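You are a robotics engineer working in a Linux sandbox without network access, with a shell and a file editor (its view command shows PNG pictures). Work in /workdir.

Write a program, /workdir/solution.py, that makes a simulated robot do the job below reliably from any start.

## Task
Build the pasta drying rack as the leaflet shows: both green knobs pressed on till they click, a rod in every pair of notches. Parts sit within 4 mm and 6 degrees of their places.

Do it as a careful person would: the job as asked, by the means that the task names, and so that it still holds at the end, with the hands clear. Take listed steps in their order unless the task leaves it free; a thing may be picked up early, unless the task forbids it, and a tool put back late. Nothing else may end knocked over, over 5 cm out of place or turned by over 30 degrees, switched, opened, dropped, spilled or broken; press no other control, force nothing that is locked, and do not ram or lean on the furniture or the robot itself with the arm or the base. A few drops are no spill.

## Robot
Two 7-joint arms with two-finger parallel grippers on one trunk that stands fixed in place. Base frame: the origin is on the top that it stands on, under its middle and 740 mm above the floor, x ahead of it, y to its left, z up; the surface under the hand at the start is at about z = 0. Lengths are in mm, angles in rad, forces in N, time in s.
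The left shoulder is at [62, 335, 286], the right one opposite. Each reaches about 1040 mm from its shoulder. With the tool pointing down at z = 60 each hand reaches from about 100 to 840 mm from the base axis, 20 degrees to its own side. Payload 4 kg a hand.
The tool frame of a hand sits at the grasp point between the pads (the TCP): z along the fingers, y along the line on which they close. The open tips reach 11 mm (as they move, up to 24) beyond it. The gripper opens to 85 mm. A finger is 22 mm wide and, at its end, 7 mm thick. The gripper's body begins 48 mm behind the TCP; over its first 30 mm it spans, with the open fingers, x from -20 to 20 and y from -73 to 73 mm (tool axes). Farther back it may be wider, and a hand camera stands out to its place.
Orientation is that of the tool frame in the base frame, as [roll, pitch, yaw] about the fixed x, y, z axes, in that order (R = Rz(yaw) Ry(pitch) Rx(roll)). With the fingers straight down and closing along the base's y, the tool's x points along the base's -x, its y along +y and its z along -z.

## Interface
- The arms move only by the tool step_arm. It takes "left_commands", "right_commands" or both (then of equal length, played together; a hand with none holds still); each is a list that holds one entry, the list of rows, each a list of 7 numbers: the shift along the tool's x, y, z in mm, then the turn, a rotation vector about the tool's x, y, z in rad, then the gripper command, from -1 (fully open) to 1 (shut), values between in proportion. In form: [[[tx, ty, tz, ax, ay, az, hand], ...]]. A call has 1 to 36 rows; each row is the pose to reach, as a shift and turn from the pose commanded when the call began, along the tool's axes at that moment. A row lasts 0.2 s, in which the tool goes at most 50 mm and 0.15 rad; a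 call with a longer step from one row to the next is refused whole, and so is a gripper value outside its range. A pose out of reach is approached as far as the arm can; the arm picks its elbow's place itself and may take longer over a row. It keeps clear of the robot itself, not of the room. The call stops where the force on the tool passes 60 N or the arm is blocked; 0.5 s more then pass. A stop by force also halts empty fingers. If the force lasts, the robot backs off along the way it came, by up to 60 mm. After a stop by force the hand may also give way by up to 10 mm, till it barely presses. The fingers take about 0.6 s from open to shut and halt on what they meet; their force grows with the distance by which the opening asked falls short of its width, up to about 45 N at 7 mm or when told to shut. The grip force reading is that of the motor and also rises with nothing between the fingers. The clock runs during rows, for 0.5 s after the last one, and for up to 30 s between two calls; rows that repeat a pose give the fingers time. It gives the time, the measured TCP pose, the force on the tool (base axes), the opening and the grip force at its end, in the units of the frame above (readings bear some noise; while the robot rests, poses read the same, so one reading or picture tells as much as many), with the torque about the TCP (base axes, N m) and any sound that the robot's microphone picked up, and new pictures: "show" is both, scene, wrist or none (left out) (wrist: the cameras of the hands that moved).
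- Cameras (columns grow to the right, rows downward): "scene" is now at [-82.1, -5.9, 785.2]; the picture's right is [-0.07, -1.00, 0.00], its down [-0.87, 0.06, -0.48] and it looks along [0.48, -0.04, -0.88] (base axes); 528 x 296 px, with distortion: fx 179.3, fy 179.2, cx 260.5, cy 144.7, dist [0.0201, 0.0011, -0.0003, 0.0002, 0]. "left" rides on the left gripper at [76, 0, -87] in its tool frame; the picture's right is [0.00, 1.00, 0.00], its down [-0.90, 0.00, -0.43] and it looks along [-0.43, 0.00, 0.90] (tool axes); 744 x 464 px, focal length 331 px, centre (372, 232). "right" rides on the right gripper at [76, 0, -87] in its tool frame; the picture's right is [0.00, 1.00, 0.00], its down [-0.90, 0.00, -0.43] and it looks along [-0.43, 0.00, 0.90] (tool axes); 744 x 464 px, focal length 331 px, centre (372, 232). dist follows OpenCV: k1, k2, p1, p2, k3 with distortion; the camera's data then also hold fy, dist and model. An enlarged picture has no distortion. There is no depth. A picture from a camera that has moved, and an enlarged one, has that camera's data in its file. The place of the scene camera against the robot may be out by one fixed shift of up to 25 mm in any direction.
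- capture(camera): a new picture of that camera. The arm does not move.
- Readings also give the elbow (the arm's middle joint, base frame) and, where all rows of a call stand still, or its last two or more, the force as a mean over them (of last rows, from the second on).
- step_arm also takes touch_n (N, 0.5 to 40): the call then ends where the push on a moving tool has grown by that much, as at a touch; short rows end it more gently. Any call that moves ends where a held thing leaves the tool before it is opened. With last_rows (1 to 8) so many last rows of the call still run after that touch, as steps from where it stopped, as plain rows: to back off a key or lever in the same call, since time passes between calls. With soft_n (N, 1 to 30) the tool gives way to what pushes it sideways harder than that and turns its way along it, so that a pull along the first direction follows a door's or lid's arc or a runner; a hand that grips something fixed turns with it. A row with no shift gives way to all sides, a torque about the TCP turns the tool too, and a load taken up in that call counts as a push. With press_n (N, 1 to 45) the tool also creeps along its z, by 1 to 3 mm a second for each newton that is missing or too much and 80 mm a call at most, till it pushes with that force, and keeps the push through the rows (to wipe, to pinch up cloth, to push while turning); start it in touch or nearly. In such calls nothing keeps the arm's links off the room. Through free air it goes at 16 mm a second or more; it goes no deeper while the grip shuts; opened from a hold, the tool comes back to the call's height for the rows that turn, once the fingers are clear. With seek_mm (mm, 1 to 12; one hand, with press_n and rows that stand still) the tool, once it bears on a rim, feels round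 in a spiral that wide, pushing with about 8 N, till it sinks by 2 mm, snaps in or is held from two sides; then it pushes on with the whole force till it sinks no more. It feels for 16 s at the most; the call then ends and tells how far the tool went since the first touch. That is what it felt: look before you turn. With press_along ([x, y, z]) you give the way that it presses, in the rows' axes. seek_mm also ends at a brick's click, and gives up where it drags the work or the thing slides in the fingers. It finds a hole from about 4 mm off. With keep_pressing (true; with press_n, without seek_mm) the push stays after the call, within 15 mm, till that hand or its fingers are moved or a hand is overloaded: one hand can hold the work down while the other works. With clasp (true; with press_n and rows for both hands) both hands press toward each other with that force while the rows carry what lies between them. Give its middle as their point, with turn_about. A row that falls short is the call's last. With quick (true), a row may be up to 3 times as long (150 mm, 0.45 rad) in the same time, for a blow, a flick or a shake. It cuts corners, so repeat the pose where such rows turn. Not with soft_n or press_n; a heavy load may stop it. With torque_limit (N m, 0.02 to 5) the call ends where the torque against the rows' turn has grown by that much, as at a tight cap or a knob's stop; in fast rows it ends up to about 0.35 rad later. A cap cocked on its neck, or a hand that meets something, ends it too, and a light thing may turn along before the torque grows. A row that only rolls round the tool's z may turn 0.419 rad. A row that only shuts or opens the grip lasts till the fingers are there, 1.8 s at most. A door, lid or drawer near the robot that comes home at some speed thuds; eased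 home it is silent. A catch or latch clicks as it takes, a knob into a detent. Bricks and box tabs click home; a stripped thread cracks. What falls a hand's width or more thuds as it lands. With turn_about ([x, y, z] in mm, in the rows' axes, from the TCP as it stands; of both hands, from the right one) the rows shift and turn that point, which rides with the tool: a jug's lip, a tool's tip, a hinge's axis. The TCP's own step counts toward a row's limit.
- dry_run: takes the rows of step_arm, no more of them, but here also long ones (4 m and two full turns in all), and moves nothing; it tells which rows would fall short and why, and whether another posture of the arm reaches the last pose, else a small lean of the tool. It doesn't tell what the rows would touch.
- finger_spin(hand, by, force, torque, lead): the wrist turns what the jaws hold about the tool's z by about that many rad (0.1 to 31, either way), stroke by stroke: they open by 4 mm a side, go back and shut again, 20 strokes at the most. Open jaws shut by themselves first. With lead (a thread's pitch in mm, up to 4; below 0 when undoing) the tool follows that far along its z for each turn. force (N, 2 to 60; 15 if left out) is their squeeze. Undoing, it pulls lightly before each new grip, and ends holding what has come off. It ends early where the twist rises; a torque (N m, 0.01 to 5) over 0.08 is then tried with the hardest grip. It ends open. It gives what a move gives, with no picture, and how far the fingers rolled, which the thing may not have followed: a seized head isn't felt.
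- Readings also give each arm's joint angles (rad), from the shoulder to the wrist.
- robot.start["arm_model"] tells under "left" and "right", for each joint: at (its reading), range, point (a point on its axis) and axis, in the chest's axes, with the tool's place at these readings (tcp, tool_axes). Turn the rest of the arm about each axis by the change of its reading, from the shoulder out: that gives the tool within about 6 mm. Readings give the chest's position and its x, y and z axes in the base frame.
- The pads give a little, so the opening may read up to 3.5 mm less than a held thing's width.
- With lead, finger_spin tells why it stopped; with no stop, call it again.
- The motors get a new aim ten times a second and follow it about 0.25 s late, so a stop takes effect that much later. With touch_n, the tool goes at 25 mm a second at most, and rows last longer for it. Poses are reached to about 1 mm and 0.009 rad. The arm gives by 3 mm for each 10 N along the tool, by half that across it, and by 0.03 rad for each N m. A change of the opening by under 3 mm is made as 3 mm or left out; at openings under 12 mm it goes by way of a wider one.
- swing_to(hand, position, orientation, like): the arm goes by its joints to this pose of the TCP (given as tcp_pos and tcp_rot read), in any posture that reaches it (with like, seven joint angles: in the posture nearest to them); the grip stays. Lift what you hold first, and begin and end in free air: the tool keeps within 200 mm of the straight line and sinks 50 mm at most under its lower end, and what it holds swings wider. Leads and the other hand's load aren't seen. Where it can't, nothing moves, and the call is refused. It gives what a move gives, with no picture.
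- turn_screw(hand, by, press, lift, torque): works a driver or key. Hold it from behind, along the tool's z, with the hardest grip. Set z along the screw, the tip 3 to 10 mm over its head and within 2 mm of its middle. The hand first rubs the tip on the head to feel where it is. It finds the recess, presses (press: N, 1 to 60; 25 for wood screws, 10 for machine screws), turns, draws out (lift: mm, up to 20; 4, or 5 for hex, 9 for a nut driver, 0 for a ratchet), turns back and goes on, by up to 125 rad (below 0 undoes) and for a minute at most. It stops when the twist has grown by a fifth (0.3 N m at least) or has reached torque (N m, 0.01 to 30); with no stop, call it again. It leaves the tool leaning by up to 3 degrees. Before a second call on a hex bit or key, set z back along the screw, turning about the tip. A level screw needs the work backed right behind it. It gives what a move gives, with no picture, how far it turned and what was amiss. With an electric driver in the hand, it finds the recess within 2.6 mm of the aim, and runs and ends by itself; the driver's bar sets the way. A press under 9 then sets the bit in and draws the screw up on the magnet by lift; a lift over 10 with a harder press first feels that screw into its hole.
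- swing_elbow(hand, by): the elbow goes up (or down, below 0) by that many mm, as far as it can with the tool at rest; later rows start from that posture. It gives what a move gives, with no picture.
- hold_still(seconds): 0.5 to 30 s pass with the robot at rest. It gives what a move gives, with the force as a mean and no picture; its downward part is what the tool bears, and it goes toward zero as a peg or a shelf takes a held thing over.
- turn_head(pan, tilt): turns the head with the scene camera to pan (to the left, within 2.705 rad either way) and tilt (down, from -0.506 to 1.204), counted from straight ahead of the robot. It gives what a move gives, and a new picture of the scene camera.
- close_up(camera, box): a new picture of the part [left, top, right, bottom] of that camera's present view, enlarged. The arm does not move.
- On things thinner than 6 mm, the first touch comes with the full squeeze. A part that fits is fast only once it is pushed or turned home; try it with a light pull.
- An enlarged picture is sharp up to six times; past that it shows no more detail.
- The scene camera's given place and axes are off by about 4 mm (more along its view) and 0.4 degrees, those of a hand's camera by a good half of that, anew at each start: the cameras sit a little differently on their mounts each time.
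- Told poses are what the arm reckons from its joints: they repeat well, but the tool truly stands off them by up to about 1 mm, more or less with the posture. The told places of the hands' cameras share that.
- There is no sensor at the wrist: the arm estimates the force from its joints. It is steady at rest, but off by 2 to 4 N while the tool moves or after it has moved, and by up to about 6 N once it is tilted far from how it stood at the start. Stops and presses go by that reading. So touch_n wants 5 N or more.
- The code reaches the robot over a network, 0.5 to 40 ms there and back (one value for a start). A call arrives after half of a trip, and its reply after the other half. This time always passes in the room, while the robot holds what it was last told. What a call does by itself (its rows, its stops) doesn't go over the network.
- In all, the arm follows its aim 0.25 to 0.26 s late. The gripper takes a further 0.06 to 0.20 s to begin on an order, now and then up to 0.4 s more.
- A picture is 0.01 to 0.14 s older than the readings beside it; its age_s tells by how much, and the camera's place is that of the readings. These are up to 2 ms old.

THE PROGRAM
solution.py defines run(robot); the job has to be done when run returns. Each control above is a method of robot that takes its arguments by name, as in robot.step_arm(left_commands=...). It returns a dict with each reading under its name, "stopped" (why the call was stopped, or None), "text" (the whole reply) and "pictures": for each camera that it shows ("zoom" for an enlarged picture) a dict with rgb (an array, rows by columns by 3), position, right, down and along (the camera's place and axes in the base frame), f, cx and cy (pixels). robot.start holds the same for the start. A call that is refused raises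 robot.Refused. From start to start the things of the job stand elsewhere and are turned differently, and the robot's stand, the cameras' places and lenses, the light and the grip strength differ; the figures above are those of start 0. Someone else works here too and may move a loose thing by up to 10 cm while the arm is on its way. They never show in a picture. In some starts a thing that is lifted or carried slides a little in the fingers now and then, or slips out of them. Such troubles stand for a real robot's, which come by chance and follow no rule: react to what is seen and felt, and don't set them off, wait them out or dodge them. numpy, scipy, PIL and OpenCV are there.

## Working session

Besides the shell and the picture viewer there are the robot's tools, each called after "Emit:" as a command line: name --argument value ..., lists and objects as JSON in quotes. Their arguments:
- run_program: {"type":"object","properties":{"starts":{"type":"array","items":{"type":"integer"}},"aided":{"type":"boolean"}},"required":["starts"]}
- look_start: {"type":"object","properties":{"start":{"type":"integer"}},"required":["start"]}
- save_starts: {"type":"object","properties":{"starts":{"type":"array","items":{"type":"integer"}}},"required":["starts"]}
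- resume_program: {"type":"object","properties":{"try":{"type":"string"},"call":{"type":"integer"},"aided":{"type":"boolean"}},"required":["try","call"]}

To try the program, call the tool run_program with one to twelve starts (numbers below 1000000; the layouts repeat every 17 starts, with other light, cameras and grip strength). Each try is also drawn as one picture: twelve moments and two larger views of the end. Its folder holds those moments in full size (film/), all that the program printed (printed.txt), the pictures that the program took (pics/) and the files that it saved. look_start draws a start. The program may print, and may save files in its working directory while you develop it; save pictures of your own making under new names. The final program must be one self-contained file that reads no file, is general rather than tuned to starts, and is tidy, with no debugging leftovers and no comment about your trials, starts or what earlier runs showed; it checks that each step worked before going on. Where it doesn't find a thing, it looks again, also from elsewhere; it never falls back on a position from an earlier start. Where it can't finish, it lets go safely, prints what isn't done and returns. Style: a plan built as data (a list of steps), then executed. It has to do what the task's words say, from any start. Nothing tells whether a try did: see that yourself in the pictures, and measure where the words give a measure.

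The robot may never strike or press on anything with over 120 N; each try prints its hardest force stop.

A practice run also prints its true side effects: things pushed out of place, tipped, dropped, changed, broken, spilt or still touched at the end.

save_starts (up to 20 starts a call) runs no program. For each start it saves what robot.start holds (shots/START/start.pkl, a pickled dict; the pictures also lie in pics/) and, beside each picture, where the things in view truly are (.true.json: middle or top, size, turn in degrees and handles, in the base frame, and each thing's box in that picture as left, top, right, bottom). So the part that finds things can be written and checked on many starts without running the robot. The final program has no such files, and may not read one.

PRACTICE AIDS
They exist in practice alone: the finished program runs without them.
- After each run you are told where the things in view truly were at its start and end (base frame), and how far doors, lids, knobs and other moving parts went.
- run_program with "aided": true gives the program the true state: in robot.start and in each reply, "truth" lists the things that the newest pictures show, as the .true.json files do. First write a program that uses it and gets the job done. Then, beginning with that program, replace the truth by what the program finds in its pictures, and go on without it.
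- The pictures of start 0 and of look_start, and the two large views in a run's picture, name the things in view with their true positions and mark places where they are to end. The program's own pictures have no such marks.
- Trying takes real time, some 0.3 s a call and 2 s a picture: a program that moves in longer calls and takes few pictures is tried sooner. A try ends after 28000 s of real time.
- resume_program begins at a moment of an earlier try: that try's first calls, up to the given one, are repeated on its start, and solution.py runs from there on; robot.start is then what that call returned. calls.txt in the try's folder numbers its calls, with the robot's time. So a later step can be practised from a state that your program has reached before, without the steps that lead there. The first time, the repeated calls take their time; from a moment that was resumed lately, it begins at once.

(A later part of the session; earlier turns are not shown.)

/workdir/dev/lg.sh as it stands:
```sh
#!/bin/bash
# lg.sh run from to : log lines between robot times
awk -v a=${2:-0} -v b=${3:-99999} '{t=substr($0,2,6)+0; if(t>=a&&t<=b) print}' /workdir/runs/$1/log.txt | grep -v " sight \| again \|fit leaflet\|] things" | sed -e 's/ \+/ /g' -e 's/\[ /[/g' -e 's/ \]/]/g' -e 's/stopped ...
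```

Emit:
run_program --starts '[17,18,19,20,21,22,23,24,25,26,27,28]'

```text
start 17: the program ran to its end; ended at 1071 s after 841 calls; force stops 0; side effects: none; picture: runs/019_start17/film.png
truly, at the start (base frame, mm): marble rack base middle [307.0, -72.0, 26.0], turned -85.0 degrees; rack post middle [436.0, 384.0, 133.0], turned -85.0 degrees; notched arm middle [204.0, 275.0, 21.0], turned -154.0 degrees; rack post middle [443.0, 310.0, 133.0], turned -85.0 degrees; notched arm middle [290.0, 276.0, 21.0], turned 5.0 degrees; tie bar middle [347.0, 281.0, 14.0], turned -85.0 degrees; drying rod middle [235.0, -394.0, 26.0], turned 180.0 degrees; drying rod middle [275.0, -394.0, 26.0], turned 180.0 degrees; drying rod middle [315.0, -394.0, 26.0], turned 180.0 degrees; drying rod middle [355.0, -394.0, 26.0], turned 180.0 degrees; drying rod middle [395.0, -394.0, 26.0], turned 180.0 degrees; drying rod middle [435.0, -394.0, 26.0], turned 180.0 degrees; green knob middle [467.0, 38.0, 13.0], turned 34.0 degrees; green knob middle [498.0, 186.0, 21.0], turned 74.0 degrees; fresh pasta sheet middle [605.0, -440.0, 28.0], its own corners [[539.0, -344.0, 26.0], [540.0, -535.0, 27.0], [669.0, -531.0, 27.0], [669.0, -347.0, 27.0]], 100% lying open; rod board middle [359.0, -394.0, 13.0], turned -90.0 degrees
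truly, at the end (base frame, mm): marble rack base middle [307.0, -72.0, 26.0], turned -85.0 degrees; rack post middle [297.0, 33.0, 147.0], turned -175.0 degrees; notched arm middle [297.0, 33.0, 235.0], turned -85.0 degrees; rack post middle [315.0, -177.0, 147.0], turned -175.0 degrees; notched arm middle [315.0, -177.0, 235.0], turned -85.0 degrees; tie bar middle [307.0, -72.0, 254.0], turned -85.0 degrees; drying rod middle [197.0, -82.0, 244.0], turned -175.0 degrees; drying rod middle [416.0, -62.0, 244.0], turned -175.0 degrees; drying rod middle [231.0, -79.0, 244.0], turned -175.0 degrees; drying rod middle [381.0, -66.0, 244.0], turned 5.0 degrees; drying rod middle [266.0, -76.0, 244.0], turned -175.0 degrees; drying rod middle [346.0, -69.0, 244.0], turned -175.0 degrees; green knob middle [297.0, 33.0, 274.0], turned -166.0 degrees; green knob middle [315.0, -177.0, 274.0], turned 83.0 degrees
Setback: the bar wasn't caught.
Setback: the rod doesn't go in.
The rack is built.

start 18: the program ran to its end; ended at 842 s after 653 calls; force stops 0; side effects: none; picture: runs/019_start18/film.png
truly, at the start (base frame, mm): marble rack base middle [345.0, -184.0, 26.0], turned -141.0 degrees; rack post middle [467.0, 225.0, 133.0], turned -89.0 degrees; notched arm middle [248.0, 128.0, 21.0], turned 1.0 degrees; rack post middle [467.0, 150.0, 133.0], turned -89.0 degrees; notched arm middle [313.0, 128.0, 21.0], turned 1.0 degrees; tie bar middle [370.0, 129.0, 14.0], turned -89.0 degrees; drying rod middle [183.0, -491.0, 26.0], turned 163.0 degrees; drying rod middle [221.0, -503.0, 26.0], turned 163.0 degrees; drying rod middle [260.0, -514.0, 26.0], turned 163.0 degrees; drying rod middle [298.0, -526.0, 26.0], turned 163.0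 degrees; drying rod middle [336.0, -538.0, 26.0], turned 163.0 degrees; drying rod middle [374.0, -550.0, 26.0], turned 163.0 degrees; green knob middle [122.0, 36.0, 13.0], turned 58.0 degrees; green knob middle [410.0, 13.0, 21.0], turned 5.0 degrees; drying rack leaflet middle [630.0, -180.0, 133.0], turned -90.0 degrees; rod board middle [302.0, -528.0, 13.0], turned -107.0 degrees
truly, at the end (base frame, mm): marble rack base middle [345.0, -184.0, 26.0], turned -141.0 degrees; rack post middle [427.0, -118.0, 147.0], turned -141.0 degrees; notched arm middle [427.0, -118.0, 235.0], turned 39.0 degrees; rack post middle [264.0, -251.0, 147.0], turned -141.0 degrees; notched arm middle [264.0, -251.0, 235.0], turned 39.0 degrees; tie bar middle [345.0, -185.0, 254.0], turned 39.0 degrees; drying rod middle [276.0, -99.0, 244.0], turned 129.0 degrees; drying rod middle [415.0, -270.0, 244.0], turned 129.0 degrees; drying rod middle [298.0, -126.0, 244.0], turned -51.0 degrees; drying rod middle [393.0, -242.0, 244.0], turned -51.0 degrees; drying rod middle [371.0, -216.0, 244.0], turned -51.0 degrees; drying rod middle [320.0, -153.0, 244.0], turned 129.0 degrees; green knob middle [264.0, -251.0, 274.0], turned 39.0 degrees; green knob middle [427.0, -118.0, 274.0], turned -45.0 degrees
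Setback: the rod doesn't go in.
The rack is built.

start 19: the program crashed; ended at 662 s after 506 calls; force stops 0; side effects: dr rod0 is still touched; picture: runs/019_start19/film.png
truly, at the start (base frame, mm): marble rack base middle [323.0, 21.0, 26.0], turned -83.0 degrees; rack post middle [448.0, 432.0, 133.0], turned -90.0 degrees; notched arm middle [228.0, 338.0, 21.0], turned 0.0 degrees; rack post middle [448.0, 357.0, 133.0], turned -90.0 degrees; notched arm middle [293.0, 338.0, 21.0], turned 0.0 degrees; tie bar middle [389.0, 373.0, 14.0], turned -98.0 degrees; drying rod middle [169.0, -297.0, 26.0], turned 175.0 degrees; drying rod middle [208.0, -301.0, 26.0], turned 175.0 degrees; drying rod middle [248.0, -305.0, 26.0], turned 175.0 degrees; drying rod middle [288.0, -308.0, 26.0], turned 175.0 degrees; drying rod middle [328.0, -312.0, 26.0], turned 175.0 degrees; drying rod middle [368.0, -315.0, 26.0], turned 175.0 degrees; green knob middle [442.0, -87.0, 13.0], turned -157.0 degrees; green knob middle [489.0, 284.0, 21.0], turned 164.0 degrees; drying rack leaflet middle [630.0, 20.0, 133.0], turned -90.0 degrees; rod board middle [292.0, -309.0, 13.0], turned -95.0 degrees
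truly, at the end (base frame, mm): marble rack base middle [324.0, 21.0, 26.0], turned -83.0 degrees; rack post middle [311.0, 125.0, 147.0], turned -173.0 degrees; notched arm middle [337.0, -84.0, 235.0], turned -83.0 degrees; rack post middle [337.0, -84.0, 147.0], turned -83.0 degrees; notched arm middle [311.0, 124.0, 235.0], turned -83.0 degrees; tie bar middle [324.0, 21.0, 254.0], turned -83.0 degrees; drying rod middle [168.0, -297.0, 181.0], turned 175.0 degrees; drying rod middle [433.0, 34.0, 244.0], turned -173.0 degrees; drying rod middle [249.0, 11.0, 244.0], turned 7.0 degrees; drying rod middle [285.0, 15.0, 244.0], turned 7.0 degrees; drying rod middle [398.0, 29.0, 244.0], turned -173.0 degrees; drying rod middle [364.0, 24.0, 244.0], turned 7.0 degrees; green knob middle [311.0, 125.0, 274.0], turned 174.0 degrees; green knob middle [337.0, -84.0, 274.0], turned 131.0 degrees; rod board middle [292.0, -309.0, 13.0], turned -95.0 degrees
Setback: there is no free way.
Setback: there is no free way.
Traceback (most recent call last):
  File "solution.py", line 1931, in work
    builder.survey()
    ~~~~~~~~~~~~~~^^
  File "solution.py", line 1469, in survey
    self.views += self.tour(vantages)
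                  ~~~~~~~~~^^^^^^^^^^
  File "solution.py", line 1453, in tour
    self.park(self.other(hand))
    ~~~~~~~~~^^^^^^^^^^^^^^^^^^
  File "solution.py", line 1255, in park
    self.travel(hand, spot)
    ~~~~~~~~~~~^^^^^^^^^^^^
  File "solution.py", line 1238, in travel
    raise Trouble("there is no free way")
<run_path>.Trouble: there is no free way

During handling of the above exception, another exception occurred:

Traceback (most recent call last):
  File "solution.py", line 2016, in run
    try: _run(robot)
         ~~~~^^^^^^^
  File "solution.py", line 1954, in run
    work(builder)
    ~~~~^^^^^^^^^
  File "solution.py", line 1949, in work
    builder.back_off()
    ~~~~~~~~~~~~~~~~^^
  File "solution.py", line 1916, in back_off
    self.set_down(hand, HANDLING[hand.held.kind].rests)
    ~~~~~~~~~~~~~^^^^^^^^^^^^^^^^^^^^^^^^^^^^^^^^^^^^^^
  File "solution.py", line 1856, in set_down
    part, spots = hand.held, self.free_spots(hand.pose[:3, 3])
                             ~~~~~~~~~~~~~~~^^^^^^^^^^^^^^^^^^
  File "solution.py", line 1628, in free_spots
    bare = cv2.erode(cv2.blur(Overview(self.views, TABLE_AREA).slice("table", 0), (5, 5)), np.ones((25, 25)))
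                              ~~~~~~~~~~~~~~~~~~~~~~~~~~~~~~~~~~~~~~^^^^^^^^^^^^
  File "solution.py", line 801, in slice
    return total[..., 0] / (total[..., 1] + 0.3)
           ~~~~~^^^^^^^^
TypeError: 'int' object is not subscriptable

start 20: the program ran to its end; ended at 748 s after 581 calls; force stops 0; side effects: none; picture: runs/019_start20/film.png
truly, at the start (base frame, mm): marble rack base middle [347.0, 41.0, 26.0], turned -158.0 degrees; rack post middle [465.0, 486.0, 133.0], turned -90.0 degrees; notched arm middle [204.0, 473.0, 20.0], turned -30.0 degrees; rack post middle [465.0, 411.0, 133.0], turned -90.0 degrees; notched arm middle [310.0, 392.0, 21.0], turned 0.0 degrees; tie bar middle [367.0, 391.0, 14.0], turned -90.0 degrees; drying rod middle [182.0, -306.0, 26.0], turned -165.0 degrees; drying rod middle [220.0, -295.0, 26.0], turned -165.0 degrees; drying rod middle [259.0, -285.0, 26.0], turned -165.0 degrees; drying rod middle [298.0, -275.0, 26.0], turned -165.0 degrees; drying rod middle [336.0, -265.0, 26.0], turned -165.0 degrees; drying rod middle [375.0, -255.0, 26.0], turned -165.0 degrees; green knob middle [330.0, 214.0, 13.0], turned 172.0 degrees; green knob middle [257.0, 211.0, 13.0], turned 85.0 degrees; drying rack leaflet middle [630.0, 70.0, 133.0], turned -90.0 degrees; post board middle [360.0, 391.0, 13.0], turned -90.0 degrees
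truly, at the end (base frame, mm): marble rack base middle [347.0, 41.0, 26.0], turned -158.0 degrees; rack post middle [444.0, 80.0, 147.0], turned -158.0 degrees; notched arm middle [445.0, 80.0, 235.0], turned 22.0 degrees; rack post middle [250.0, 1.0, 147.0], turned -158.0 degrees; notched arm middle [250.0, 1.0, 235.0], turned 22.0 degrees; tie bar middle [348.0, 41.0, 254.0], turned -157.0 degrees; drying rod middle [306.0, 142.0, 244.0], turned 112.0 degrees; drying rod middle [389.0, -61.0, 244.0], turned -68.0 degrees; drying rod middle [320.0, 111.0, 244.0], turned 112.0 degrees; drying rod middle [331.0, 78.0, 244.0], turned 112.0 degrees; drying rod middle [376.0, -29.0, 244.0], turned -68.0 degrees; drying rod middle [363.0, 3.0, 244.0], turned 112.0 degrees; green knob middle [444.0, 80.0, 274.0], turned 77.0 degrees; green knob middle [250.0, 1.0, 274.0], turned 11.0 degrees
The rack is built.

start 21: the program ran to its end; ended at 818 s after 612 calls; force stops 0; side effects: none; picture: runs/019_start21/film.png
truly, at the start (base frame, mm): marble rack base middle [345.0, -35.0, 26.0], turned -101.0 degrees; rack post middle [465.0, 369.0, 133.0], turned -94.0 degrees; notched arm middle [199.0, 294.0, 20.0], turned 149.0 degrees; rack post middle [460.0, 294.0, 133.0], turned -94.0 degrees; notched arm middle [304.0, 284.0, 21.0], turned -4.0 degrees; tie bar middle [380.0, 326.0, 14.0], turned 77.0 degrees; drying rod middle [195.0, -342.0, 26.0], turned 167.0 degrees; drying rod middle [234.0, -351.0, 26.0], turned 167.0 degrees; drying rod middle [273.0, -361.0, 26.0], turned 167.0 degrees; drying rod middle [312.0, -370.0, 26.0], turned 167.0 degrees; drying rod middle [351.0, -379.0, 26.0], turned 167.0 degrees; drying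 rod middle [390.0, -388.0, 26.0], turned 167.0 degrees; green knob middle [384.0, 152.0, 21.0], turned 63.0 degrees; green knob middle [485.0, -141.0, 13.0], turned 0.0 degrees; rod board middle [316.0, -371.0, 13.0], turned -103.0 degrees; fresh pasta sheet middle [605.0, -390.0, 28.0], its own corners [[539.0, -294.0, 26.0], [539.0, -485.0, 27.0], [669.0, -481.0, 27.0], [669.0, -297.0, 27.0]], 100% lying open
truly, at the end (base frame, mm): marble rack base middle [345.0, -35.0, 26.0], turned -101.0 degrees; rack post middle [365.0, 68.0, 147.0], turned -101.0 degrees; notched arm middle [364.0, 68.0, 235.0], turned 80.0 degrees; rack post middle [325.0, -139.0, 147.0], turned -101.0 degrees; notched arm middle [325.0, -139.0, 235.0], turned -100.0 degrees; tie bar middle [344.0, -35.0, 254.0], turned 79.0 degrees; drying rod middle [305.0, -29.0, 244.0], turned 169.0 degrees; drying rod middle [271.0, -23.0, 244.0], turned 169.0 degrees; drying rod middle [453.0, -56.0, 244.0], turned -11.0 degrees; drying rod middle [236.0, -16.0, 244.0], turned -11.0 degrees; drying rod middle [418.0, -50.0, 244.0], turned 169.0 degrees; drying rod middle [384.0, -43.0, 244.0], turned 169.0 degrees; green knob middle [325.0, -139.0, 274.0], turned 33.0 degrees; green knob middle [365.0, 68.0, 274.0], turned -19.0 degrees
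Setback: the rod isn't where it was.
The rack is built.

start 22: the program ran to its end; ended at 733 s after 571 calls; force stops 0; side effects: none; picture: runs/019_start22/film.png
truly, at the start (base frame, mm): marble rack base middle [313.0, 39.0, 26.0], turned -146.0 degrees; rack post middle [463.0, 422.0, 133.0], turned -92.0 degrees; notched arm middle [240.0, 333.0, 21.0], turned -2.0 degrees; rack post middle [461.0, 347.0, 133.0], turned -92.0 degrees; notched arm middle [305.0, 332.0, 21.0], turned -2.0 degrees; tie bar middle [400.0, 348.0, 14.0], turned 98.0 degrees; drying rod middle [184.0, -343.0, 26.0], turned -163.0 degrees; drying rod middle [223.0, -331.0, 26.0], turned -163.0 degrees; drying rod middle [261.0, -319.0, 26.0], turned -163.0 degrees; drying rod middle [299.0, -308.0, 26.0], turned -163.0 degrees; drying rod middle [337.0, -296.0, 26.0], turned -163.0 degrees; drying rod middle [376.0, -284.0, 26.0], turned -163.0 degrees; green knob middle [485.0, 223.0, 21.0], turned 39.0 degrees; green knob middle [492.0, 114.0, 13.0], turned 168.0 degrees; fresh pasta sheet middle [605.0, -340.0, 28.0], its own corners [[539.0, -245.0, 26.0], [539.0, -435.0, 27.0], [669.0, -432.0, 27.0], [669.0, -248.0, 27.0]], 100% lying open; pasta board middle [605.0, -340.0, 14.0], turned -90.0 degrees
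truly, at the end (base frame, mm): marble rack base middle [313.0, 39.0, 26.0], turned -146.0 degrees; rack post middle [400.0, 97.0, 147.0], turned -146.0 degrees; notched arm middle [400.0, 98.0, 235.0], turned 34.0 degrees; rack post middle [226.0, -20.0, 147.0], turned -146.0 degrees; notched arm middle [226.0, -19.0, 235.0], turned 34.0 degrees; tie bar middle [313.0, 39.0, 254.0], turned 34.0 degrees; drying rod middle [252.0, 130.0, 244.0], turned -56.0 degrees; drying rod middle [374.0, -52.0, 244.0], turned -56.0 degrees; drying rod middle [273.0, 102.0, 244.0], turned -56.0 degrees; drying rod middle [290.0, 72.0, 244.0], turned -56.0 degrees; drying rod middle [355.0, -24.0, 244.0], turned -56.0 degrees; drying rod middle [335.0, 5.0, 244.0], turned -56.0 degrees; green knob middle [226.0, -20.0, 274.0], turned -17.0 degrees; green knob middle [400.0, 97.0, 274.0], turned 153.0 degrees
The rack is built.

start 23: the program ran to its end; ended at 769 s after 560 calls; force stops 0; side effects: none; picture: runs/019_start23/film.png
truly, at the start (base frame, mm): marble rack base middle [326.0, 45.0, 26.0], turned 171.0 degrees; rack post middle [466.0, 445.0, 133.0], turned -88.0 degrees; notched arm middle [249.0, 343.0, 21.0], turned 2.0 degrees; rack post middle [468.0, 370.0, 133.0], turned -88.0 degrees; notched arm middle [314.0, 345.0, 21.0], turned 2.0 degrees; tie bar middle [371.0, 347.0, 14.0], turned -88.0 degrees; drying rod middle [210.0, -284.0, 26.0], turned 172.0 degrees; drying rod middle [250.0, -289.0, 26.0], turned 172.0 degrees; drying rod middle [289.0, -295.0, 26.0], turned 172.0 degrees; drying rod middle [329.0, -300.0, 26.0], turned 172.0 degrees; drying rod middle [368.0, -305.0, 26.0], turned 172.0 degrees; drying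 rod middle [408.0, -311.0, 26.0], turned 172.0 degrees; green knob middle [56.0, 87.0, 13.0], turned -38.0 degrees; green knob middle [409.0, 487.0, 21.0], turned 111.0 degrees; rod board middle [333.0, -301.0, 13.0], turned -98.0 degrees; drying rack leaflet middle [630.0, 20.0, 133.0], turned -90.0 degrees
truly, at the end (base frame, mm): marble rack base middle [326.0, 45.0, 26.0], turned 171.0 degrees; rack post middle [222.0, 62.0, 147.0], turned 171.0 degrees; notched arm middle [430.0, 29.0, 235.0], turned -9.0 degrees; rack post middle [430.0, 29.0, 147.0], turned -99.0 degrees; notched arm middle [222.0, 62.0, 235.0], turned -9.0 degrees; tie bar middle [326.0, 45.0, 254.0], turned 171.0 degrees; drying rod middle [309.0, -64.0, 244.0], turned -99.0 degrees; drying rod middle [342.0, 154.0, 244.0], turned 81.0 degrees; drying rod middle [319.0, 5.0, 244.0], turned -99.0 degrees; drying rod middle [314.0, -29.0, 244.0], turned -99.0 degrees; drying rod middle [338.0, 119.0, 244.0], turned 81.0 degrees; drying rod middle [331.0, 85.0, 244.0], turned -99.0 degrees; green knob middle [222.0, 62.0, 274.0], turned -59.0 degrees; green knob middle [430.0, 29.0, 274.0], turned -30.0 degrees
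The rack is built.

start 24: the program ran to its end; ended at 751 s after 564 calls; force stops 0; side effects: none; picture: runs/019_start24/film.png
truly, at the start (base frame, mm): marble rack base middle [306.0, 28.0, 26.0], turned 178.0 degrees; rack post middle [425.0, 442.0, 133.0], turned -88.0 degrees; notched arm middle [208.0, 340.0, 21.0], turned 2.0 degrees; rack post middle [428.0, 367.0, 133.0], turned -88.0 degrees; notched arm middle [310.0, 377.0, 21.0], turned 1.0 degrees; tie bar middle [366.0, 339.0, 14.0], turned 95.0 degrees; drying rod middle [197.0, -292.0, 26.0], turned 161.0 degrees; drying rod middle [235.0, -305.0, 26.0], turned 161.0 degrees; drying rod middle [273.0, -318.0, 26.0], turned 161.0 degrees; drying rod middle [310.0, -331.0, 26.0], turned 161.0 degrees; drying rod middle [348.0, -344.0, 26.0], turned 161.0 degrees; drying rod middle [386.0, -357.0, 26.0], turned 161.0 degrees; green knob middle [425.0, 157.0, 13.0], turned 136.0 degrees; green knob middle [525.0, 295.0, 13.0], turned 41.0 degrees; drying rack leaflet middle [630.0, 20.0, 133.0], turned -90.0 degrees; post board middle [323.0, 343.0, 13.0], turned -88.0 degrees
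truly, at the end (base frame, mm): marble rack base middle [306.0, 28.0, 26.0], turned 178.0 degrees; rack post middle [201.0, 31.0, 147.0], turned 178.0 degrees; notched arm middle [410.0, 25.0, 235.0], turned -2.0 degrees; rack post middle [411.0, 25.0, 147.0], turned -92.0 degrees; notched arm middle [201.0, 31.0, 235.0], turned -2.0 degrees; tie bar middle [305.0, 28.0, 254.0], turned -2.0 degrees; drying rod middle [304.0, -47.0, 244.0], turned -92.0 degrees; drying rod middle [308.0, 138.0, 244.0], turned 89.0 degrees; drying rod middle [302.0, -82.0, 244.0], turned 89.0 degrees; drying rod middle [308.0, 68.0, 244.0], turned 89.0 degrees; drying rod middle [307.0, 103.0, 244.0], turned -91.0 degrees; drying rod middle [304.0, -12.0, 244.0], turned -92.0 degrees; green knob middle [201.0, 31.0, 274.0], turned 52.0 degrees; green knob middle [411.0, 25.0, 274.0], turned -62.0 degrees
The rack is built.

start 25: the program ran to its end; ended at 977 s after 669 calls; force stops 0; side effects: none; picture: runs/019_start25/film.png
truly, at the start (base frame, mm): marble rack base middle [351.0, -9.0, 26.0], turned 12.0 degrees; rack post middle [444.0, 459.0, 133.0], turned -85.0 degrees; notched arm middle [405.0, 483.0, 21.0], turned 0.0 degrees; rack post middle [450.0, 384.0, 133.0], turned -85.0 degrees; notched arm middle [297.0, 352.0, 21.0], turned 5.0 degrees; tie bar middle [354.0, 357.0, 14.0], turned -85.0 degrees; drying rod middle [180.0, -286.0, 26.0], turned -176.0 degrees; drying rod middle [219.0, -283.0, 26.0], turned -176.0 degrees; drying rod middle [259.0, -280.0, 26.0], turned -176.0 degrees; drying rod middle [299.0, -278.0, 26.0], turned -176.0 degrees; drying rod middle [339.0, -275.0, 26.0], turned -176.0 degrees; drying rod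 middle [379.0, -272.0, 26.0], turned -176.0 degrees; green knob middle [297.0, 141.0, 13.0], turned 90.0 degrees; green knob middle [349.0, 149.0, 13.0], turned 68.0 degrees; fresh pasta sheet middle [605.0, -340.0, 28.0], its own corners [[539.0, -244.0, 26.0], [539.0, -435.0, 27.0], [669.0, -431.0, 27.0], [669.0, -247.0, 27.0]], 100% lying open; pasta board middle [605.0, -340.0, 14.0], turned -90.0 degrees
truly, at the end (base frame, mm): marble rack base middle [351.0, -9.0, 26.0], turned 12.0 degrees; rack post middle [453.0, 13.0, 147.0], turned -168.0 degrees; notched arm middle [453.0, 12.0, 235.0], turned 12.0 degrees; rack post middle [248.0, -30.0, 147.0], turned -168.0 degrees; notched arm middle [248.0, -30.0, 235.0], turned 12.0 degrees; tie bar middle [351.0, -9.0, 254.0], turned -168.0 degrees; drying rod middle [327.0, 99.0, 244.0], turned -78.0 degrees; drying rod middle [373.0, -117.0, 244.0], turned -78.0 degrees; drying rod middle [365.0, -83.0, 244.0], turned -78.0 degrees; drying rod middle [335.0, 65.0, 244.0], turned -78.0 degrees; drying rod middle [341.0, 30.0, 244.0], turned 102.0 degrees; drying rod middle [358.0, -48.0, 244.0], turned -78.0 degrees; green knob middle [453.0, 13.0, 274.0], turned -7.0 degrees; green knob middle [248.0, -30.0, 274.0], turned 44.0 degrees
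Setback: a move was stopped.
Setback: there is no free way.
The rack is built.

start 26: the program crashed; ended at 669 s after 507 calls; force stops 0; side effects: dr rod0 is still touched; picture: runs/019_start26/film.png
truly, at the start (base frame, mm): marble rack base middle [290.0, 1.0, 26.0], turned -175.0 degrees; rack post middle [455.0, 425.0, 133.0], turned -90.0 degrees; notched arm middle [193.0, 216.0, 20.0], turned 22.0 degrees; rack post middle [455.0, 350.0, 133.0], turned -90.0 degrees; notched arm middle [300.0, 330.0, 21.0], turned 0.0 degrees; tie bar middle [367.0, 371.0, 14.0], turned -98.0 degrees; drying rod middle [177.0, -266.0, 26.0], turned -176.0 degrees; drying rod middle [217.0, -263.0, 26.0], turned -176.0 degrees; drying rod middle [257.0, -260.0, 26.0], turned -176.0 degrees; drying rod middle [297.0, -257.0, 26.0], turned -176.0 degrees; drying rod middle [337.0, -254.0, 26.0], turned -176.0 degrees; drying rod middle [377.0, -251.0, 26.0], turned -176.0 degrees; green knob middle [424.0, 232.0, 21.0], turned -174.0 degrees; green knob middle [530.0, 346.0, 13.0], turned -55.0 degrees; drying rack leaflet middle [622.0, 14.0, 133.0], turned -92.0 degrees; rod board middle [301.0, -257.0, 13.0], turned -86.0 degrees
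truly, at the end (base frame, mm): marble rack base middle [290.0, 1.0, 26.0], turned -175.0 degrees; rack post middle [394.0, 10.0, 147.0], turned -84.0 degrees; notched arm middle [185.0, -9.0, 235.0], turned 6.0 degrees; rack post middle [185.0, -9.0, 147.0], turned -175.0 degrees; notched arm middle [395.0, 10.0, 235.0], turned 5.0 degrees; tie bar middle [290.0, 1.0, 254.0], turned 5.0 degrees; drying rod middle [180.0, -266.0, 181.0], turned -175.0 degrees; drying rod middle [297.0, -74.0, 244.0], turned -84.0 degrees; drying rod middle [286.0, 41.0, 244.0], turned 95.0 degrees; drying rod middle [300.0, -109.0, 244.0], turned -85.0 degrees; drying rod middle [283.0, 76.0, 244.0], turned -85.0 degrees; drying rod middle [294.0, -39.0, 244.0], turned 95.0 degrees; green knob middle [185.0, -9.0, 274.0], turned -167.0 degrees; rod board middle [304.0, -257.0, 13.0], turned -86.0 degrees
Setback: there is no free way.
Setback: there is no free way.
Traceback (most recent call last):
  File "solution.py", line 1931, in work
    builder.survey()
    ~~~~~~~~~~~~~~^^
  File "solution.py", line 1469, in survey
    self.views += self.tour(vantages)
                  ~~~~~~~~~^^^^^^^^^^
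  File "solution.py", line 1453, in tour
    self.park(self.other(hand))
    ~~~~~~~~~^^^^^^^^^^^^^^^^^^
  File "solution.py", line 1255, in park
    self.travel(hand, spot)
    ~~~~~~~~~~~^^^^^^^^^^^^
  File "solution.py", line 1238, in travel
    raise Trouble("there is no free way")
<run_path>.Trouble: there is no free way

During handling of the above exception, another exception occurred:

Traceback (most recent call last):
  File "solution.py", line 2016, in run
    try: _run(robot)
         ~~~~^^^^^^^
  File "solution.py", line 1954, in run
    work(builder)
    ~~~~^^^^^^^^^
  File "solution.py", line 1949, in work
    builder.back_off()
    ~~~~~~~~~~~~~~~~^^
  File "solution.py", line 1916, in back_off
    self.set_down(hand, HANDLING[hand.held.kind].rests)
    ~~~~~~~~~~~~~^^^^^^^^^^^^^^^^^^^^^^^^^^^^^^^^^^^^^^
  File "solution.py", line 1856, in set_down
    part, spots = hand.held, self.free_spots(hand.pose[:3, 3])
                             ~~~~~~~~~~~~~~~^^^^^^^^^^^^^^^^^^
  File "solution.py", line 1628, in free_spots
    bare = cv2.erode(cv2.blur(Overview(self.views, TABLE_AREA).slice("table", 0), (5, 5)), np.ones((25, 25)))
                              ~~~~~~~~~~~~~~~~~~~~~~~~~~~~~~~~~~~~~~^^^^^^^^^^^^
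  File "solution.py", line 801, in slice
    return total[..., 0] / (total[..., 1] + 0.3)
           ~~~~~^^^^^^^^
TypeError: 'int' object is not subscriptable

start 27: the program crashed; ended at 442 s after 313 calls; force stops 0; side effects: none; picture: runs/019_start27/film.png
truly, at the start (base frame, mm): marble rack base middle [269.0, -74.0, 26.0], turned 179.0 degrees; rack post middle [405.0, 326.0, 133.0], turned -92.0 degrees; notched arm middle [159.0, 324.0, 21.0], turned 170.0 degrees; rack post middle [403.0, 251.0, 133.0], turned -92.0 degrees; notched arm middle [247.0, 237.0, 21.0], turned -2.0 degrees; tie bar middle [304.0, 235.0, 14.0], turned -92.0 degrees; drying rod middle [176.0, -369.0, 26.0], turned 174.0 degrees; drying rod middle [216.0, -374.0, 26.0], turned 174.0 degrees; drying rod middle [256.0, -378.0, 26.0], turned 174.0 degrees; drying rod middle [296.0, -383.0, 26.0], turned 174.0 degrees; drying rod middle [335.0, -387.0, 26.0], turned 174.0 degrees; drying rod middle [375.0, -392.0, 26.0], turned 174.0 degrees; green knob middle [455.0, 92.0, 12.0], turned -127.0 degrees; green knob middle [331.0, 35.0, 13.0], turned -92.0 degrees; fresh pasta sheet middle [555.0, -440.0, 28.0], its own corners [[489.0, -344.0, 26.0], [490.0, -535.0, 27.0], [619.0, -531.0, 27.0], [619.0, -347.0, 27.0]], 100% lying open; pasta board middle [555.0, -440.0, 14.0], turned -90.0 degrees
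truly, at the end (base frame, mm): marble rack base middle [269.0, -74.0, 26.0], turned 179.0 degrees; rack post middle [164.0, -72.0, 147.0], turned 179.0 degrees; notched arm middle [164.0, -72.0, 235.0], turned 179.0 degrees; rack post middle [374.0, -76.0, 147.0], turned -91.0 degrees; notched arm middle [374.0, -76.0, 235.0], turned -1.0 degrees; tie bar middle [269.0, -74.0, 254.0], turned -1.0 degrees; drying rod middle [176.0, -369.0, 26.0], turned 174.0 degrees; drying rod middle [216.0, -374.0, 26.0], turned 174.0 degrees; drying rod middle [256.0, -378.0, 26.0], turned 174.0 degrees; drying rod middle [296.0, -383.0, 26.0], turned 174.0 degrees; drying rod middle [335.0, -387.0, 26.0], turned 174.0 degrees; drying rod middle [375.0, -392.0, 26.0], turned 174.0 degrees; green knob middle [455.0, 92.0, 12.0], turned -131.0 degrees; green knob middle [374.0, -76.0, 274.0], turned -44.0 degrees; drying rack leaflet middle [580.0, -80.0, 133.0], turned -90.0 degrees; post board middle [297.0, 235.0, 13.0], turned -92.0 degrees
Setback: the fingers met something.
Traceback (most recent call last):
  File "solution.py", line 2016, in run
    try: _run(robot)
         ~~~~^^^^^^^
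  File "solution.py", line 1954, in run
    work(builder)
    ~~~~^^^^^^^^^
  File "solution.py", line 1931, in work
    builder.survey()
    ~~~~~~~~~~~~~~^^
  File "solution.py", line 1470, in survey
    if self.find_rack():
       ~~~~~~~~~~~~~~^^
  File "solution.py", line 1503, in find_rack
    self.inspect(step, part, views, others, 0.42 if expected else 0.7)
    ~~~~~~~~~~~~^^^^^^^^^^^^^^^^^^^^^^^^^^^^^^^^^^^^^^^^^^^^^^^^^^^^^^
  File "solution.py", line 1510, in inspect
    DEBUG('fit', 'inspect ' + step.name, result, Thing(part.kind, goal), views, others)
    ~~~~~^^^^^^^^^^^^^^^^^^^^^^^^^^^^^^^^^^^^^^^^^^^^^^^^^^^^^^^^^^^^^^^^^^^^^^^^^^^^^^
  File "solution.py", line 1991, in DEBUG
    cv2.imwrite(f'o{n:03d}.jpg',ims[0],[1,85])
                                ~~~^^^
IndexError: list index out of range

start 28: the program ran to its end; ended at 835 s after 580 calls; force stops 0; side effects: dr rod2 is still touched; picture: runs/019_start28/film.png
truly, at the start (base frame, mm): marble rack base middle [305.0, -83.0, 26.0], turned -79.0 degrees; rack post middle [451.0, 329.0, 133.0], turned -92.0 degrees; notched arm middle [180.0, 353.0, 13.0], turned -8.0 degrees; rack post middle [448.0, 254.0, 133.0], turned -92.0 degrees; notched arm middle [292.0, 239.0, 21.0], turned -2.0 degrees; tie bar middle [349.0, 237.0, 14.0], turned -92.0 degrees; drying rod middle [198.0, -405.0, 26.0], turned 180.0 degrees; drying rod middle [238.0, -405.0, 26.0], turned 180.0 degrees; drying rod middle [278.0, -405.0, 26.0], turned 180.0 degrees; drying rod middle [318.0, -405.0, 26.0], turned 180.0 degrees; drying rod middle [358.0, -406.0, 26.0], turned 180.0 degrees; drying rod middle [398.0, -406.0, 26.0], turned 180.0 degrees; green knob middle [385.0,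 134.0, 21.0], turned -81.0 degrees; green knob middle [474.0, -2.0, 13.0], turned -78.0 degrees; fresh pasta sheet middle [605.0, -440.0, 28.0], its own corners [[539.0, -344.0, 26.0], [540.0, -535.0, 27.0], [669.0, -531.0, 27.0], [669.0, -347.0, 27.0]], 100% lying open; rod board middle [322.0, -405.0, 13.0], turned -90.0 degrees
truly, at the end (base frame, mm): marble rack base middle [305.0, -83.0, 26.0], turned -79.0 degrees; rack post middle [326.0, -186.0, 147.0], turned 11.0 degrees; notched arm middle [284.0, 20.0, 235.0], turned -79.0 degrees; rack post middle [284.0, 20.0, 147.0], turned -169.0 degrees; notched arm middle [326.0, -185.0, 235.0], turned -79.0 degrees; tie bar middle [305.0, -83.0, 254.0], turned -79.0 degrees; drying rod middle [198.0, -405.0, 26.0], turned 180.0 degrees; drying rod middle [238.0, -405.0, 26.0], turned 180.0 degrees; drying rod middle [300.0, -509.0, 367.0], turned 1.0 degrees; drying rod middle [378.0, -67.0, 244.0], turned -168.0 degrees; drying rod middle [266.0, -90.0, 244.0], turned 12.0 degrees; drying rod middle [344.0, -75.0, 244.0], turned -168.0 degrees; green knob middle [326.0, -186.0, 274.0], turned -72.0 degrees; green knob middle [284.0, 20.0, 274.0], turned -76.0 degrees; rod board middle [322.0, -405.0, 13.0], turned -90.0 degrees
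Setback: the post isn't where it was.
Setback: a move was stopped.
Setback: there is no free way.
Setback: there is no place to set the part down.
cut off
```

```bash
cd /workdir; for s in 17 18 19 21 25 26 27 28; do echo "== $s"; grep -n "TROUBLE" runs/019_start$s/log.txt | cut -c1-220; done; echo; dev/lg.sh 019_start19 610 700 260
```

```text
== 17
63:[ 327.7] TROUBLE Trouble("the bar wasn't caught") ['carry_out:1892', 'seize:1747']
215:[ 745.1] TROUBLE Trouble("the rod doesn't go in") ['carry_out:1899', 'insert:1837']
== 18
125:[ 518.9] TROUBLE Trouble("the rod doesn't go in") ['carry_out:1899', 'insert:1837']
== 19
163:[ 651.4] TROUBLE Trouble('there is no free way') ['carry_out:1899', 'insert:1823', 'sight:1799', 'travel:1238']
164:[ 657.6] TROUBLE Trouble('there is no free way') ['survey:1469', 'tour:1453', 'park:1255', 'travel:1238']
== 21
194:[ 752.8] TROUBLE Trouble("the rod isn't where it was") ['carry_out:1890', 'approach:1727', 'examine:1718']
== 25
26:[ 164.9] TROUBLE Trouble('a move was stopped') ['carry_out:1899', 'insert:1823', 'sight:1799', 'travel:1245']
189:[ 782.6] TROUBLE Trouble('there is no free way') ['carry_out:1899', 'insert:1823', 'sight:1799', 'travel:1238']
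== 26
161:[ 658.0] TROUBLE Trouble('there is no free way') ['carry_out:1899', 'insert:1823', 'sight:1799', 'travel:1238']
162:[ 664.5] TROUBLE Trouble('there is no free way') ['survey:1469', 'tour:1453', 'park:1255', 'travel:1238']
== 27
90:[ 384.9] TROUBLE Trouble('the fingers met something') ['carry_out:1892', 'seize:1740']
== 28
24:[ 159.9] TROUBLE Trouble("the post isn't where it was") ['carry_out:1890', 'approach:1727', 'examine:1718']
90:[ 431.5] TROUBLE Trouble('a move was stopped') ['carry_out:1899', 'insert:1823', 'sight:1799', 'travel:1245']
201:[ 776.8] TROUBLE Trouble('there is no free way') ['carry_out:1899', 'insert:1823', 'sight:1799', 'travel:1238']
223:[ 835.3] TROUBLE Trouble('there is no place to set the part down') ['carry_out:1888', 'set_down:1863']

[616.5] fit held rod (1) [208.3 -301.1 28.] rpy[-0.3 -0.5 -95.] sup 1.00 fill 0.80 ev 154 len 154 #73 moved [-0.2 0.1 1.2] rpy[0. -0.6 0.]  grip [-50. 0.1 10.9] rpy[-180. 0.6 180.]
[617.7] route left [[213.0, -251.0, 73.0], [213.0, -251.0, 123.0], [324.0, -246.0, 355.0], [451.0, -106.0, 321.0]]
[623.5] fit held rod (1) [457.5 -155.4 308.6] rpy[-0.4 -0.3 -82.8] sup 1.00 fill 0.89 ev 340 len 340 #74 moved [-0.1 -0. -0.6] rpy[-0. -0.2 -0.]  grip [-50. 0.1 11.4] rpy[180. 0.8 180.]
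[626.7] fit held rod (1) [433.7 32.6 282.4] rpy[-0.3 0.6 -82.9] sup 0.99 fill 0.95 ev 335 len 338 #75 moved [-0. -0.1 -0.9] rpy[0. 0.5 -0.1]  grip [-50. -0. 12.3] rpy[-180. 0.3 -180.]
[626.7] fit mate arm [337.7 -84.3 222.4] rpy[0.2 0. -173.1] sup 0.99 fill 0.91 ev 966 len 514 #76 moved [-0.2 -0.1 -0.1] rpy[0.3 0.1 0.] 
[626.7] fit mate arm [311.3 124.5 222.2] rpy[0.1 0.2 -173.] sup 0.99 fill 0.76 ev 726 len 417 #77 moved [-0. -0.1 -0.1] rpy[0.3 0.2 0.] 
[630.3] insert rod 5 short 1.4 rel [-0.2 -0.4 1.4] rpy[-0.4 -0. -0.1] F [-1.5 0.4 -1.3]
[634.8] fit inspect rod 5 [433.9 33.5 243.8] rpy[-0. 0.1 97.1] sup 0.95 fill 1.00 ev 387 len 424 #78 moved [-0.1 -0.2 -0.6] rpy[-0. 0.1 -0.1] 
[634.8] STEP rod 6 cpu 72
[634.8] choice left cost 4.9 thing [168. -297. 26.] grasp (-50, 0) lean 0.0 tool [175.6 -247.2 37.2] rpy[-165.7 0.4 84.9] setdown False q [1.14 0.97 0. 0.92 -0.22 1.38 -2.57]
[634.8] route left [[427.0, 83.0, 343.0], [348.0, -171.0, 354.0], [250.0, -253.0, 127.0]]
[643.2] fit examine rod [169.1 -297.5 25.8] rpy[-0. 0.1 84.8] sup 1.00 fill 0.90 ev 739 len 743 #79 moved [-0.6 -1. 0.2] rpy[0. -0.3 -0.1] 
[650.2] fit held rod (1) [168.9 -297.5 26.8] rpy[-14.4 -0.1 -94.9] sup 1.00 fill 0.92 ev 160 len 160 #80 moved [-0.1 0.1 0.6] rpy[0. -0.1 0.1]  grip [-49.8 0.1 11.2] rpy[-180. 0.1 179.9]
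[651.4] TROUBLE Trouble('there is no free way') ['carry_out:1899', 'insert:1823', 'sight:1799', 'travel:1238']
[657.6] TROUBLE Trouble('there is no free way') ['survey:1469', 'tour:1453', 'park:1255', 'travel:1238']
[662.0] Traceback (most recent call last):
```

View /workdir/runs/019_start20/film.png

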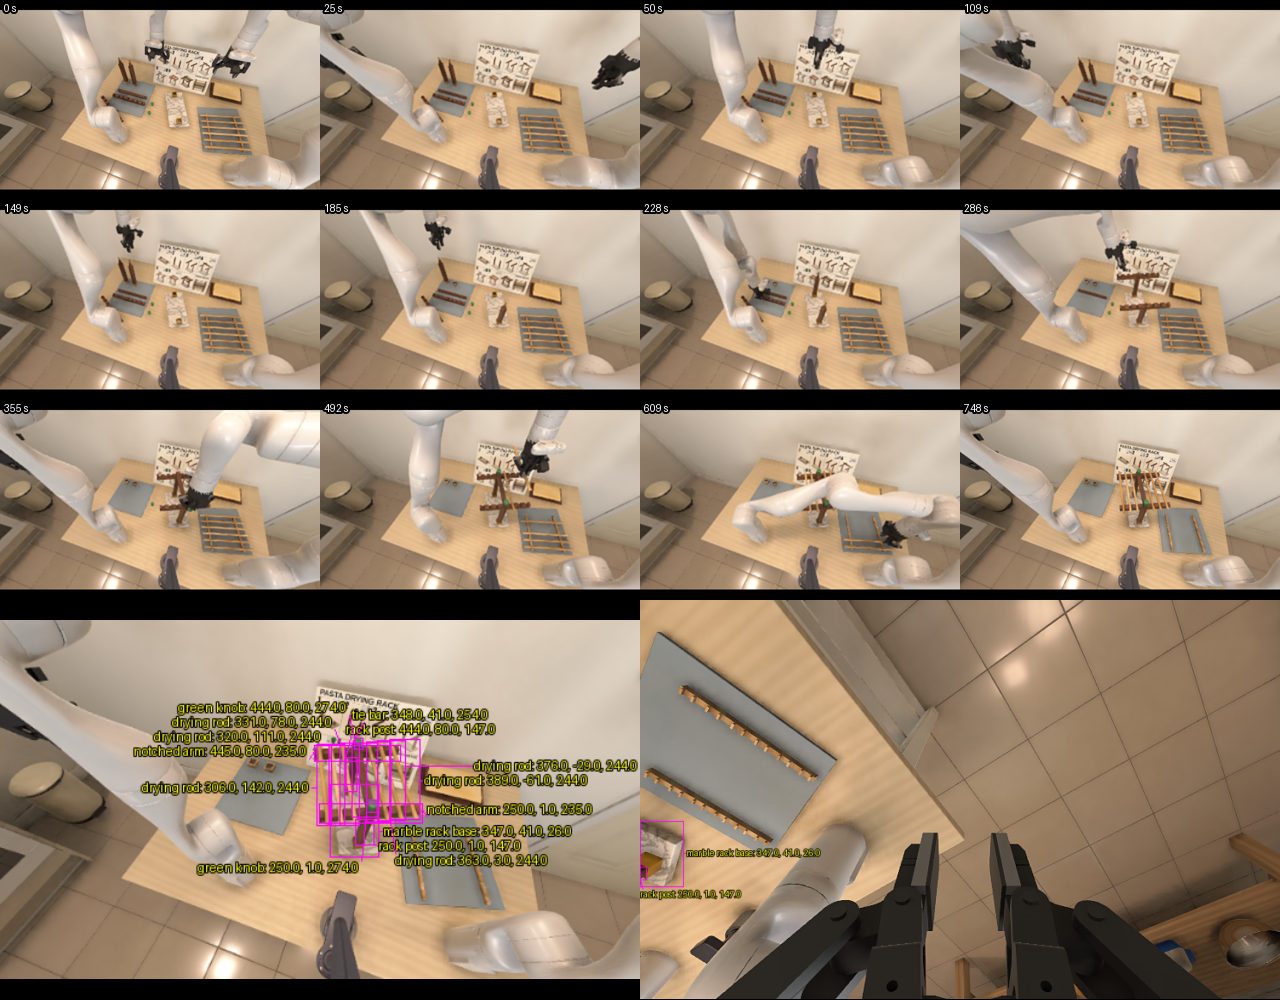

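```bash
cd /workdir && dev/lg.sh 019_start26 635 670 260; echo; dev/lg.sh 019_start25 755 830 260; echo; dev/lg.sh 019_start28 755 840 260; ls runs/019_start19 | grep -v "^o[0-9]" | head -40; tail -5 runs/019_start19/calls.txt | cut -c1-400
```

```text
[638.4] insert rod 5 short 2.2 rel [0.5 0.1 2.2] rpy[-0.2 0.2 -0.2] F [1.3 -2.1 -0.6]
[642.7] fit inspect rod 5 [300.7 -108.4 244.3] rpy[0. 0.3 5.5] sup 0.90 fill 0.83 ev 354 len 437 #78 moved [-0.1 0. -0.4] rpy[0. 0.3 0.2] 
[642.7] STEP rod 6 cpu 74
[642.7] choice left cost 5.7 thing [177. -265. 27.] grasp (-50, 0) lean 0.0 tool [183.2 -314.8 38.6] rpy[165.7 -0.2 -86.] setdown False q [1.16 1.12 0. 0.59 -0.24 1.52 0.36]
[649.9] fit examine rod [179.2 -265.3 26.7] rpy[0. -0. 94.3] sup 0.98 fill 0.91 ev 727 len 762 #79 moved [-0.3 -2.5 0.1] rpy[-0. -0.2 0.3] 
[656.8] fit held rod (1) [180.7 -265.4 27.2] rpy[14.3 -0.3 94.1] sup 0.99 fill 0.91 ev 169 len 174 #80 moved [-0.7 -0. 0.5] rpy[-0. -0.2 0.1]  grip [-49.1 -0. 11.4] rpy[180. 0.2 179.9]
[658.0] TROUBLE Trouble('there is no free way') ['carry_out:1899', 'insert:1823', 'sight:1799', 'travel:1238']
[664.5] TROUBLE Trouble('there is no free way') ['survey:1469', 'tour:1453', 'park:1255', 'travel:1238']
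[669.4] Traceback (most recent call last):

[755.5] insert rod 5 short 2.0 rel [0.3 0.1 2.] rpy[-0.2 -0. 0.2] F [-0.6 -2.9 0.6]
[759.9] fit inspect rod 5 [371.4 -116.7 243.7] rpy[0. -0.2 12.] sup 0.97 fill 1.00 ev 390 len 413 #82 moved [-0.6 -0.7 -0.6] rpy[0. -0.2 0.3] 
[759.9] STEP rod 6 cpu 104
[759.9] choice left cost 9.2 thing [178. -287. 25.] grasp (-50, 0) lean -0.3 tool [174.5 -230.8 47.1] rpy[-180. 16.7 93.6] setdown False q [0.96 0.66 -0.75 1.74 0.71 0.7 2.61]
[759.9] route left [[390.0, -113.0, 349.0], [208.0, -192.0, 361.0], [123.0, -204.0, 148.0]]
[774.5] fit examine rod [179.1 -285.7 25.4] rpy[0. -0.7 94.1] sup 0.96 fill 0.99 ev 653 len 699 #83 moved [1.3 -1.1 0.3] rpy[0. -0.1 0.5] 
[781.3] fit held rod (1) [178.7 -285.9 25.] rpy[0.1 1.3 -85.8] sup 1.00 fill 1.00 ev 198 len 198 #84 moved [-0.5 -0. -0.7] rpy[-0. 0.8 0.2]  grip [-47.1 -0. 38.1] rpy[-180. -18. 179.8]
[782.6] TROUBLE Trouble('there is no free way') ['carry_out:1899', 'insert:1823', 'sight:1799', 'travel:1238']
[791.4] route left [[174.0, -229.0, 143.0], [127.0, -139.0, 463.0], [130.0, 670.0, 400.0]]

[758.1] fit inspect rod 3 [377.5 -65.3 243.2] rpy[-0. 0. 101.7] sup 0.92 fill 0.89 ev 373 len 435 #85 moved [1.7 0.1 -1.3] rpy[-0. 0. 0.1] 
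[758.1] STEP rod 4 cpu 113
[758.1] choice right cost 7.0 thing [278. -407. 26.] grasp (-50, 0) lean 0.0 tool [280.3 -456.6 37.7] rpy[165.7 0. -90.3] setdown False q [-0.33 0.46 0. 1.97 0.1 0.96 -1.31]
[758.1] route right [[389.0, -117.0, 344.0], [396.0, -145.0, 362.0], [355.0, -457.0, 127.0]]
[768.0] fit examine rod [278.5 -406.9 27.9] rpy[-0. -0.1 89.7] sup 0.98 fill 0.53 ev 753 len 772 #86 moved [-0.4 -1. 2.1] rpy[-0. -0.1 -0.] 
[775.6] fit held rod (1) [277.8 -404.2 27.8] rpy[14.5 -0.3 89.6] sup 1.00 fill 0.50 ev 166 len 166 #87 moved [2.3 -0.1 -0.1] rpy[-0. -0.4 0.]  grip [-52.3 -0.1 11.2] rpy[180. 0.4 180.]
[776.8] TROUBLE Trouble('there is no free way') ['carry_out:1899', 'insert:1823', 'sight:1799', 'travel:1238']
[835.3] fit inspect post 1 [325.3 -183.8 21.7] rpy[0.2 -0.2 102.] sup 0.80 fill 0.80 ev 519 len 438 #88 moved [1. -0.1 -0.4] rpy[0.2 -0.2 0.6] 
[835.3] fit inspect post 2 [284.1 20.4 21.4] rpy[0.1 0.1 102.3] sup 0.97 fill 0.84 ev 884 len 678 #89 moved [-0.8 -0.3 -0.7] rpy[0.1 0.1 0.8] 
[835.3] fit inspect arm 1 [325.8 -184.1 222.9] rpy[-0.6 0.1 -168.9] sup 0.96 fill 0.90 ev 1801 len 1138 #90 moved [0.4 -0.3 1.2] rpy[-0.6 0.1 -0.3] 
[835.3] fit inspect arm 2 [283.9 21. 222.4] rpy[0.6 0.1 -168.5] sup 0.74 fill 0.84 ev 1822 len 1400 #91 moved [0.7 -0.3 1.] rpy[0.6 0.1 0.1] 
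[835.3] fit inspect tie bar [305. -83.8 248.3] rpy[-0.8 0.1 101.3] sup 0.91 fill 0.86 ev 1386 len 1163 #92 moved [-2. 0.8 0.7] rpy[-0.8 0.1 -0.2] 
[835.3] fit inspect knob 1 [325.5 -184.7 260.5] rpy[0.1 -0.4 101.3] sup 0.90 fill 0.94 ev 148 len 188 #93 moved [-0.2 0.8 0.2] rpy[0.1 -0.4 -0.2] 
[835.3] fit inspect knob 2 [283.9 19.8 259.5] rpy[-0. -0.4 101.3] sup 0.79 fill 0.81 ev 94 len 143 #94 moved [-0.9 0.9 -0.3] rpy[-0. -0.4 -0.2] 
[835.3] fit inspect rod 1 [343. -73.4 244.5] rpy[-0. -0.1 101.6] sup 0.95 fill 0.99 ev 1317 len 1455 #95 moved [0.6 0.9 -0.2] rpy[-0. -0.1 0.1] 
[835.3] fit inspect rod 2 [265. -90.7 244.4] rpy[-0.1 0.2 101.6] sup 0.90 fill 0.82 ev 1019 len 1218 #96 moved [-1.1 0.8 -0.2] rpy[-0.1 0.2 0.] 
[835.3] fit inspect rod 3 [377.7 -67. 244.1] rpy[0. -0.4 101.9] sup 0.90 fill 0.86 ev 1076 len 1332 #97 moved [0. 0.6 -0.7] rpy[0. -0.4 0.4] 
[835.3] fit inspect rod 4 [233.9 -112.5 245.5] rpy[-0. -0.3 102.] sup 0.20 fill 0.03 ev -453 len 1051 #98 moved [-16.4 0.6 1.] rpy[-0. -0.3 0.5] 
[835.3] fit inspect rod 5 [412.9 -59.2 243.8] rpy[-0. 0. 101.6] sup 0.18 fill 0.05 ev -538 len 1152 #99 moved [0.8 -0.4 -1.1] rpy[-0. 0. 0.] 
[835.3] fit inspect rod 6 [194.8 -83.4 244.2] rpy[0. -0.4 100.2] sup 0.15 fill 0.02 ev -492 len 938 #100 moved [19.8 -1.9 -0.3] rpy[0. -0.4 -1.4] 
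[835.3] STEP rod 4 cpu 129
[835.3] TROUBLE Trouble('there is no place to set the part down') ['carry_out:1888', 'set_down:1863']
[835.3] END cpu 129.215731887
calls.txt
film
film.png
log.txt
pics
printed.txt
solution.py
state_0134.pkl
state_0180.pkl
state_0214.pkl
state_0262.pkl
state_0296.pkl
state_0338.pkl
state_0378.pkl
state_0426.pkl
state_0466.pkl
state_0517.pkl
state_0555.pkl
state_0599.pkl
state_0634.pkl
502 653.2 s hold_still
503 656.1 s step_arm
504 657.6 s hold_still
505 659.1 s hold_still
506 662.0 s step_arm
```

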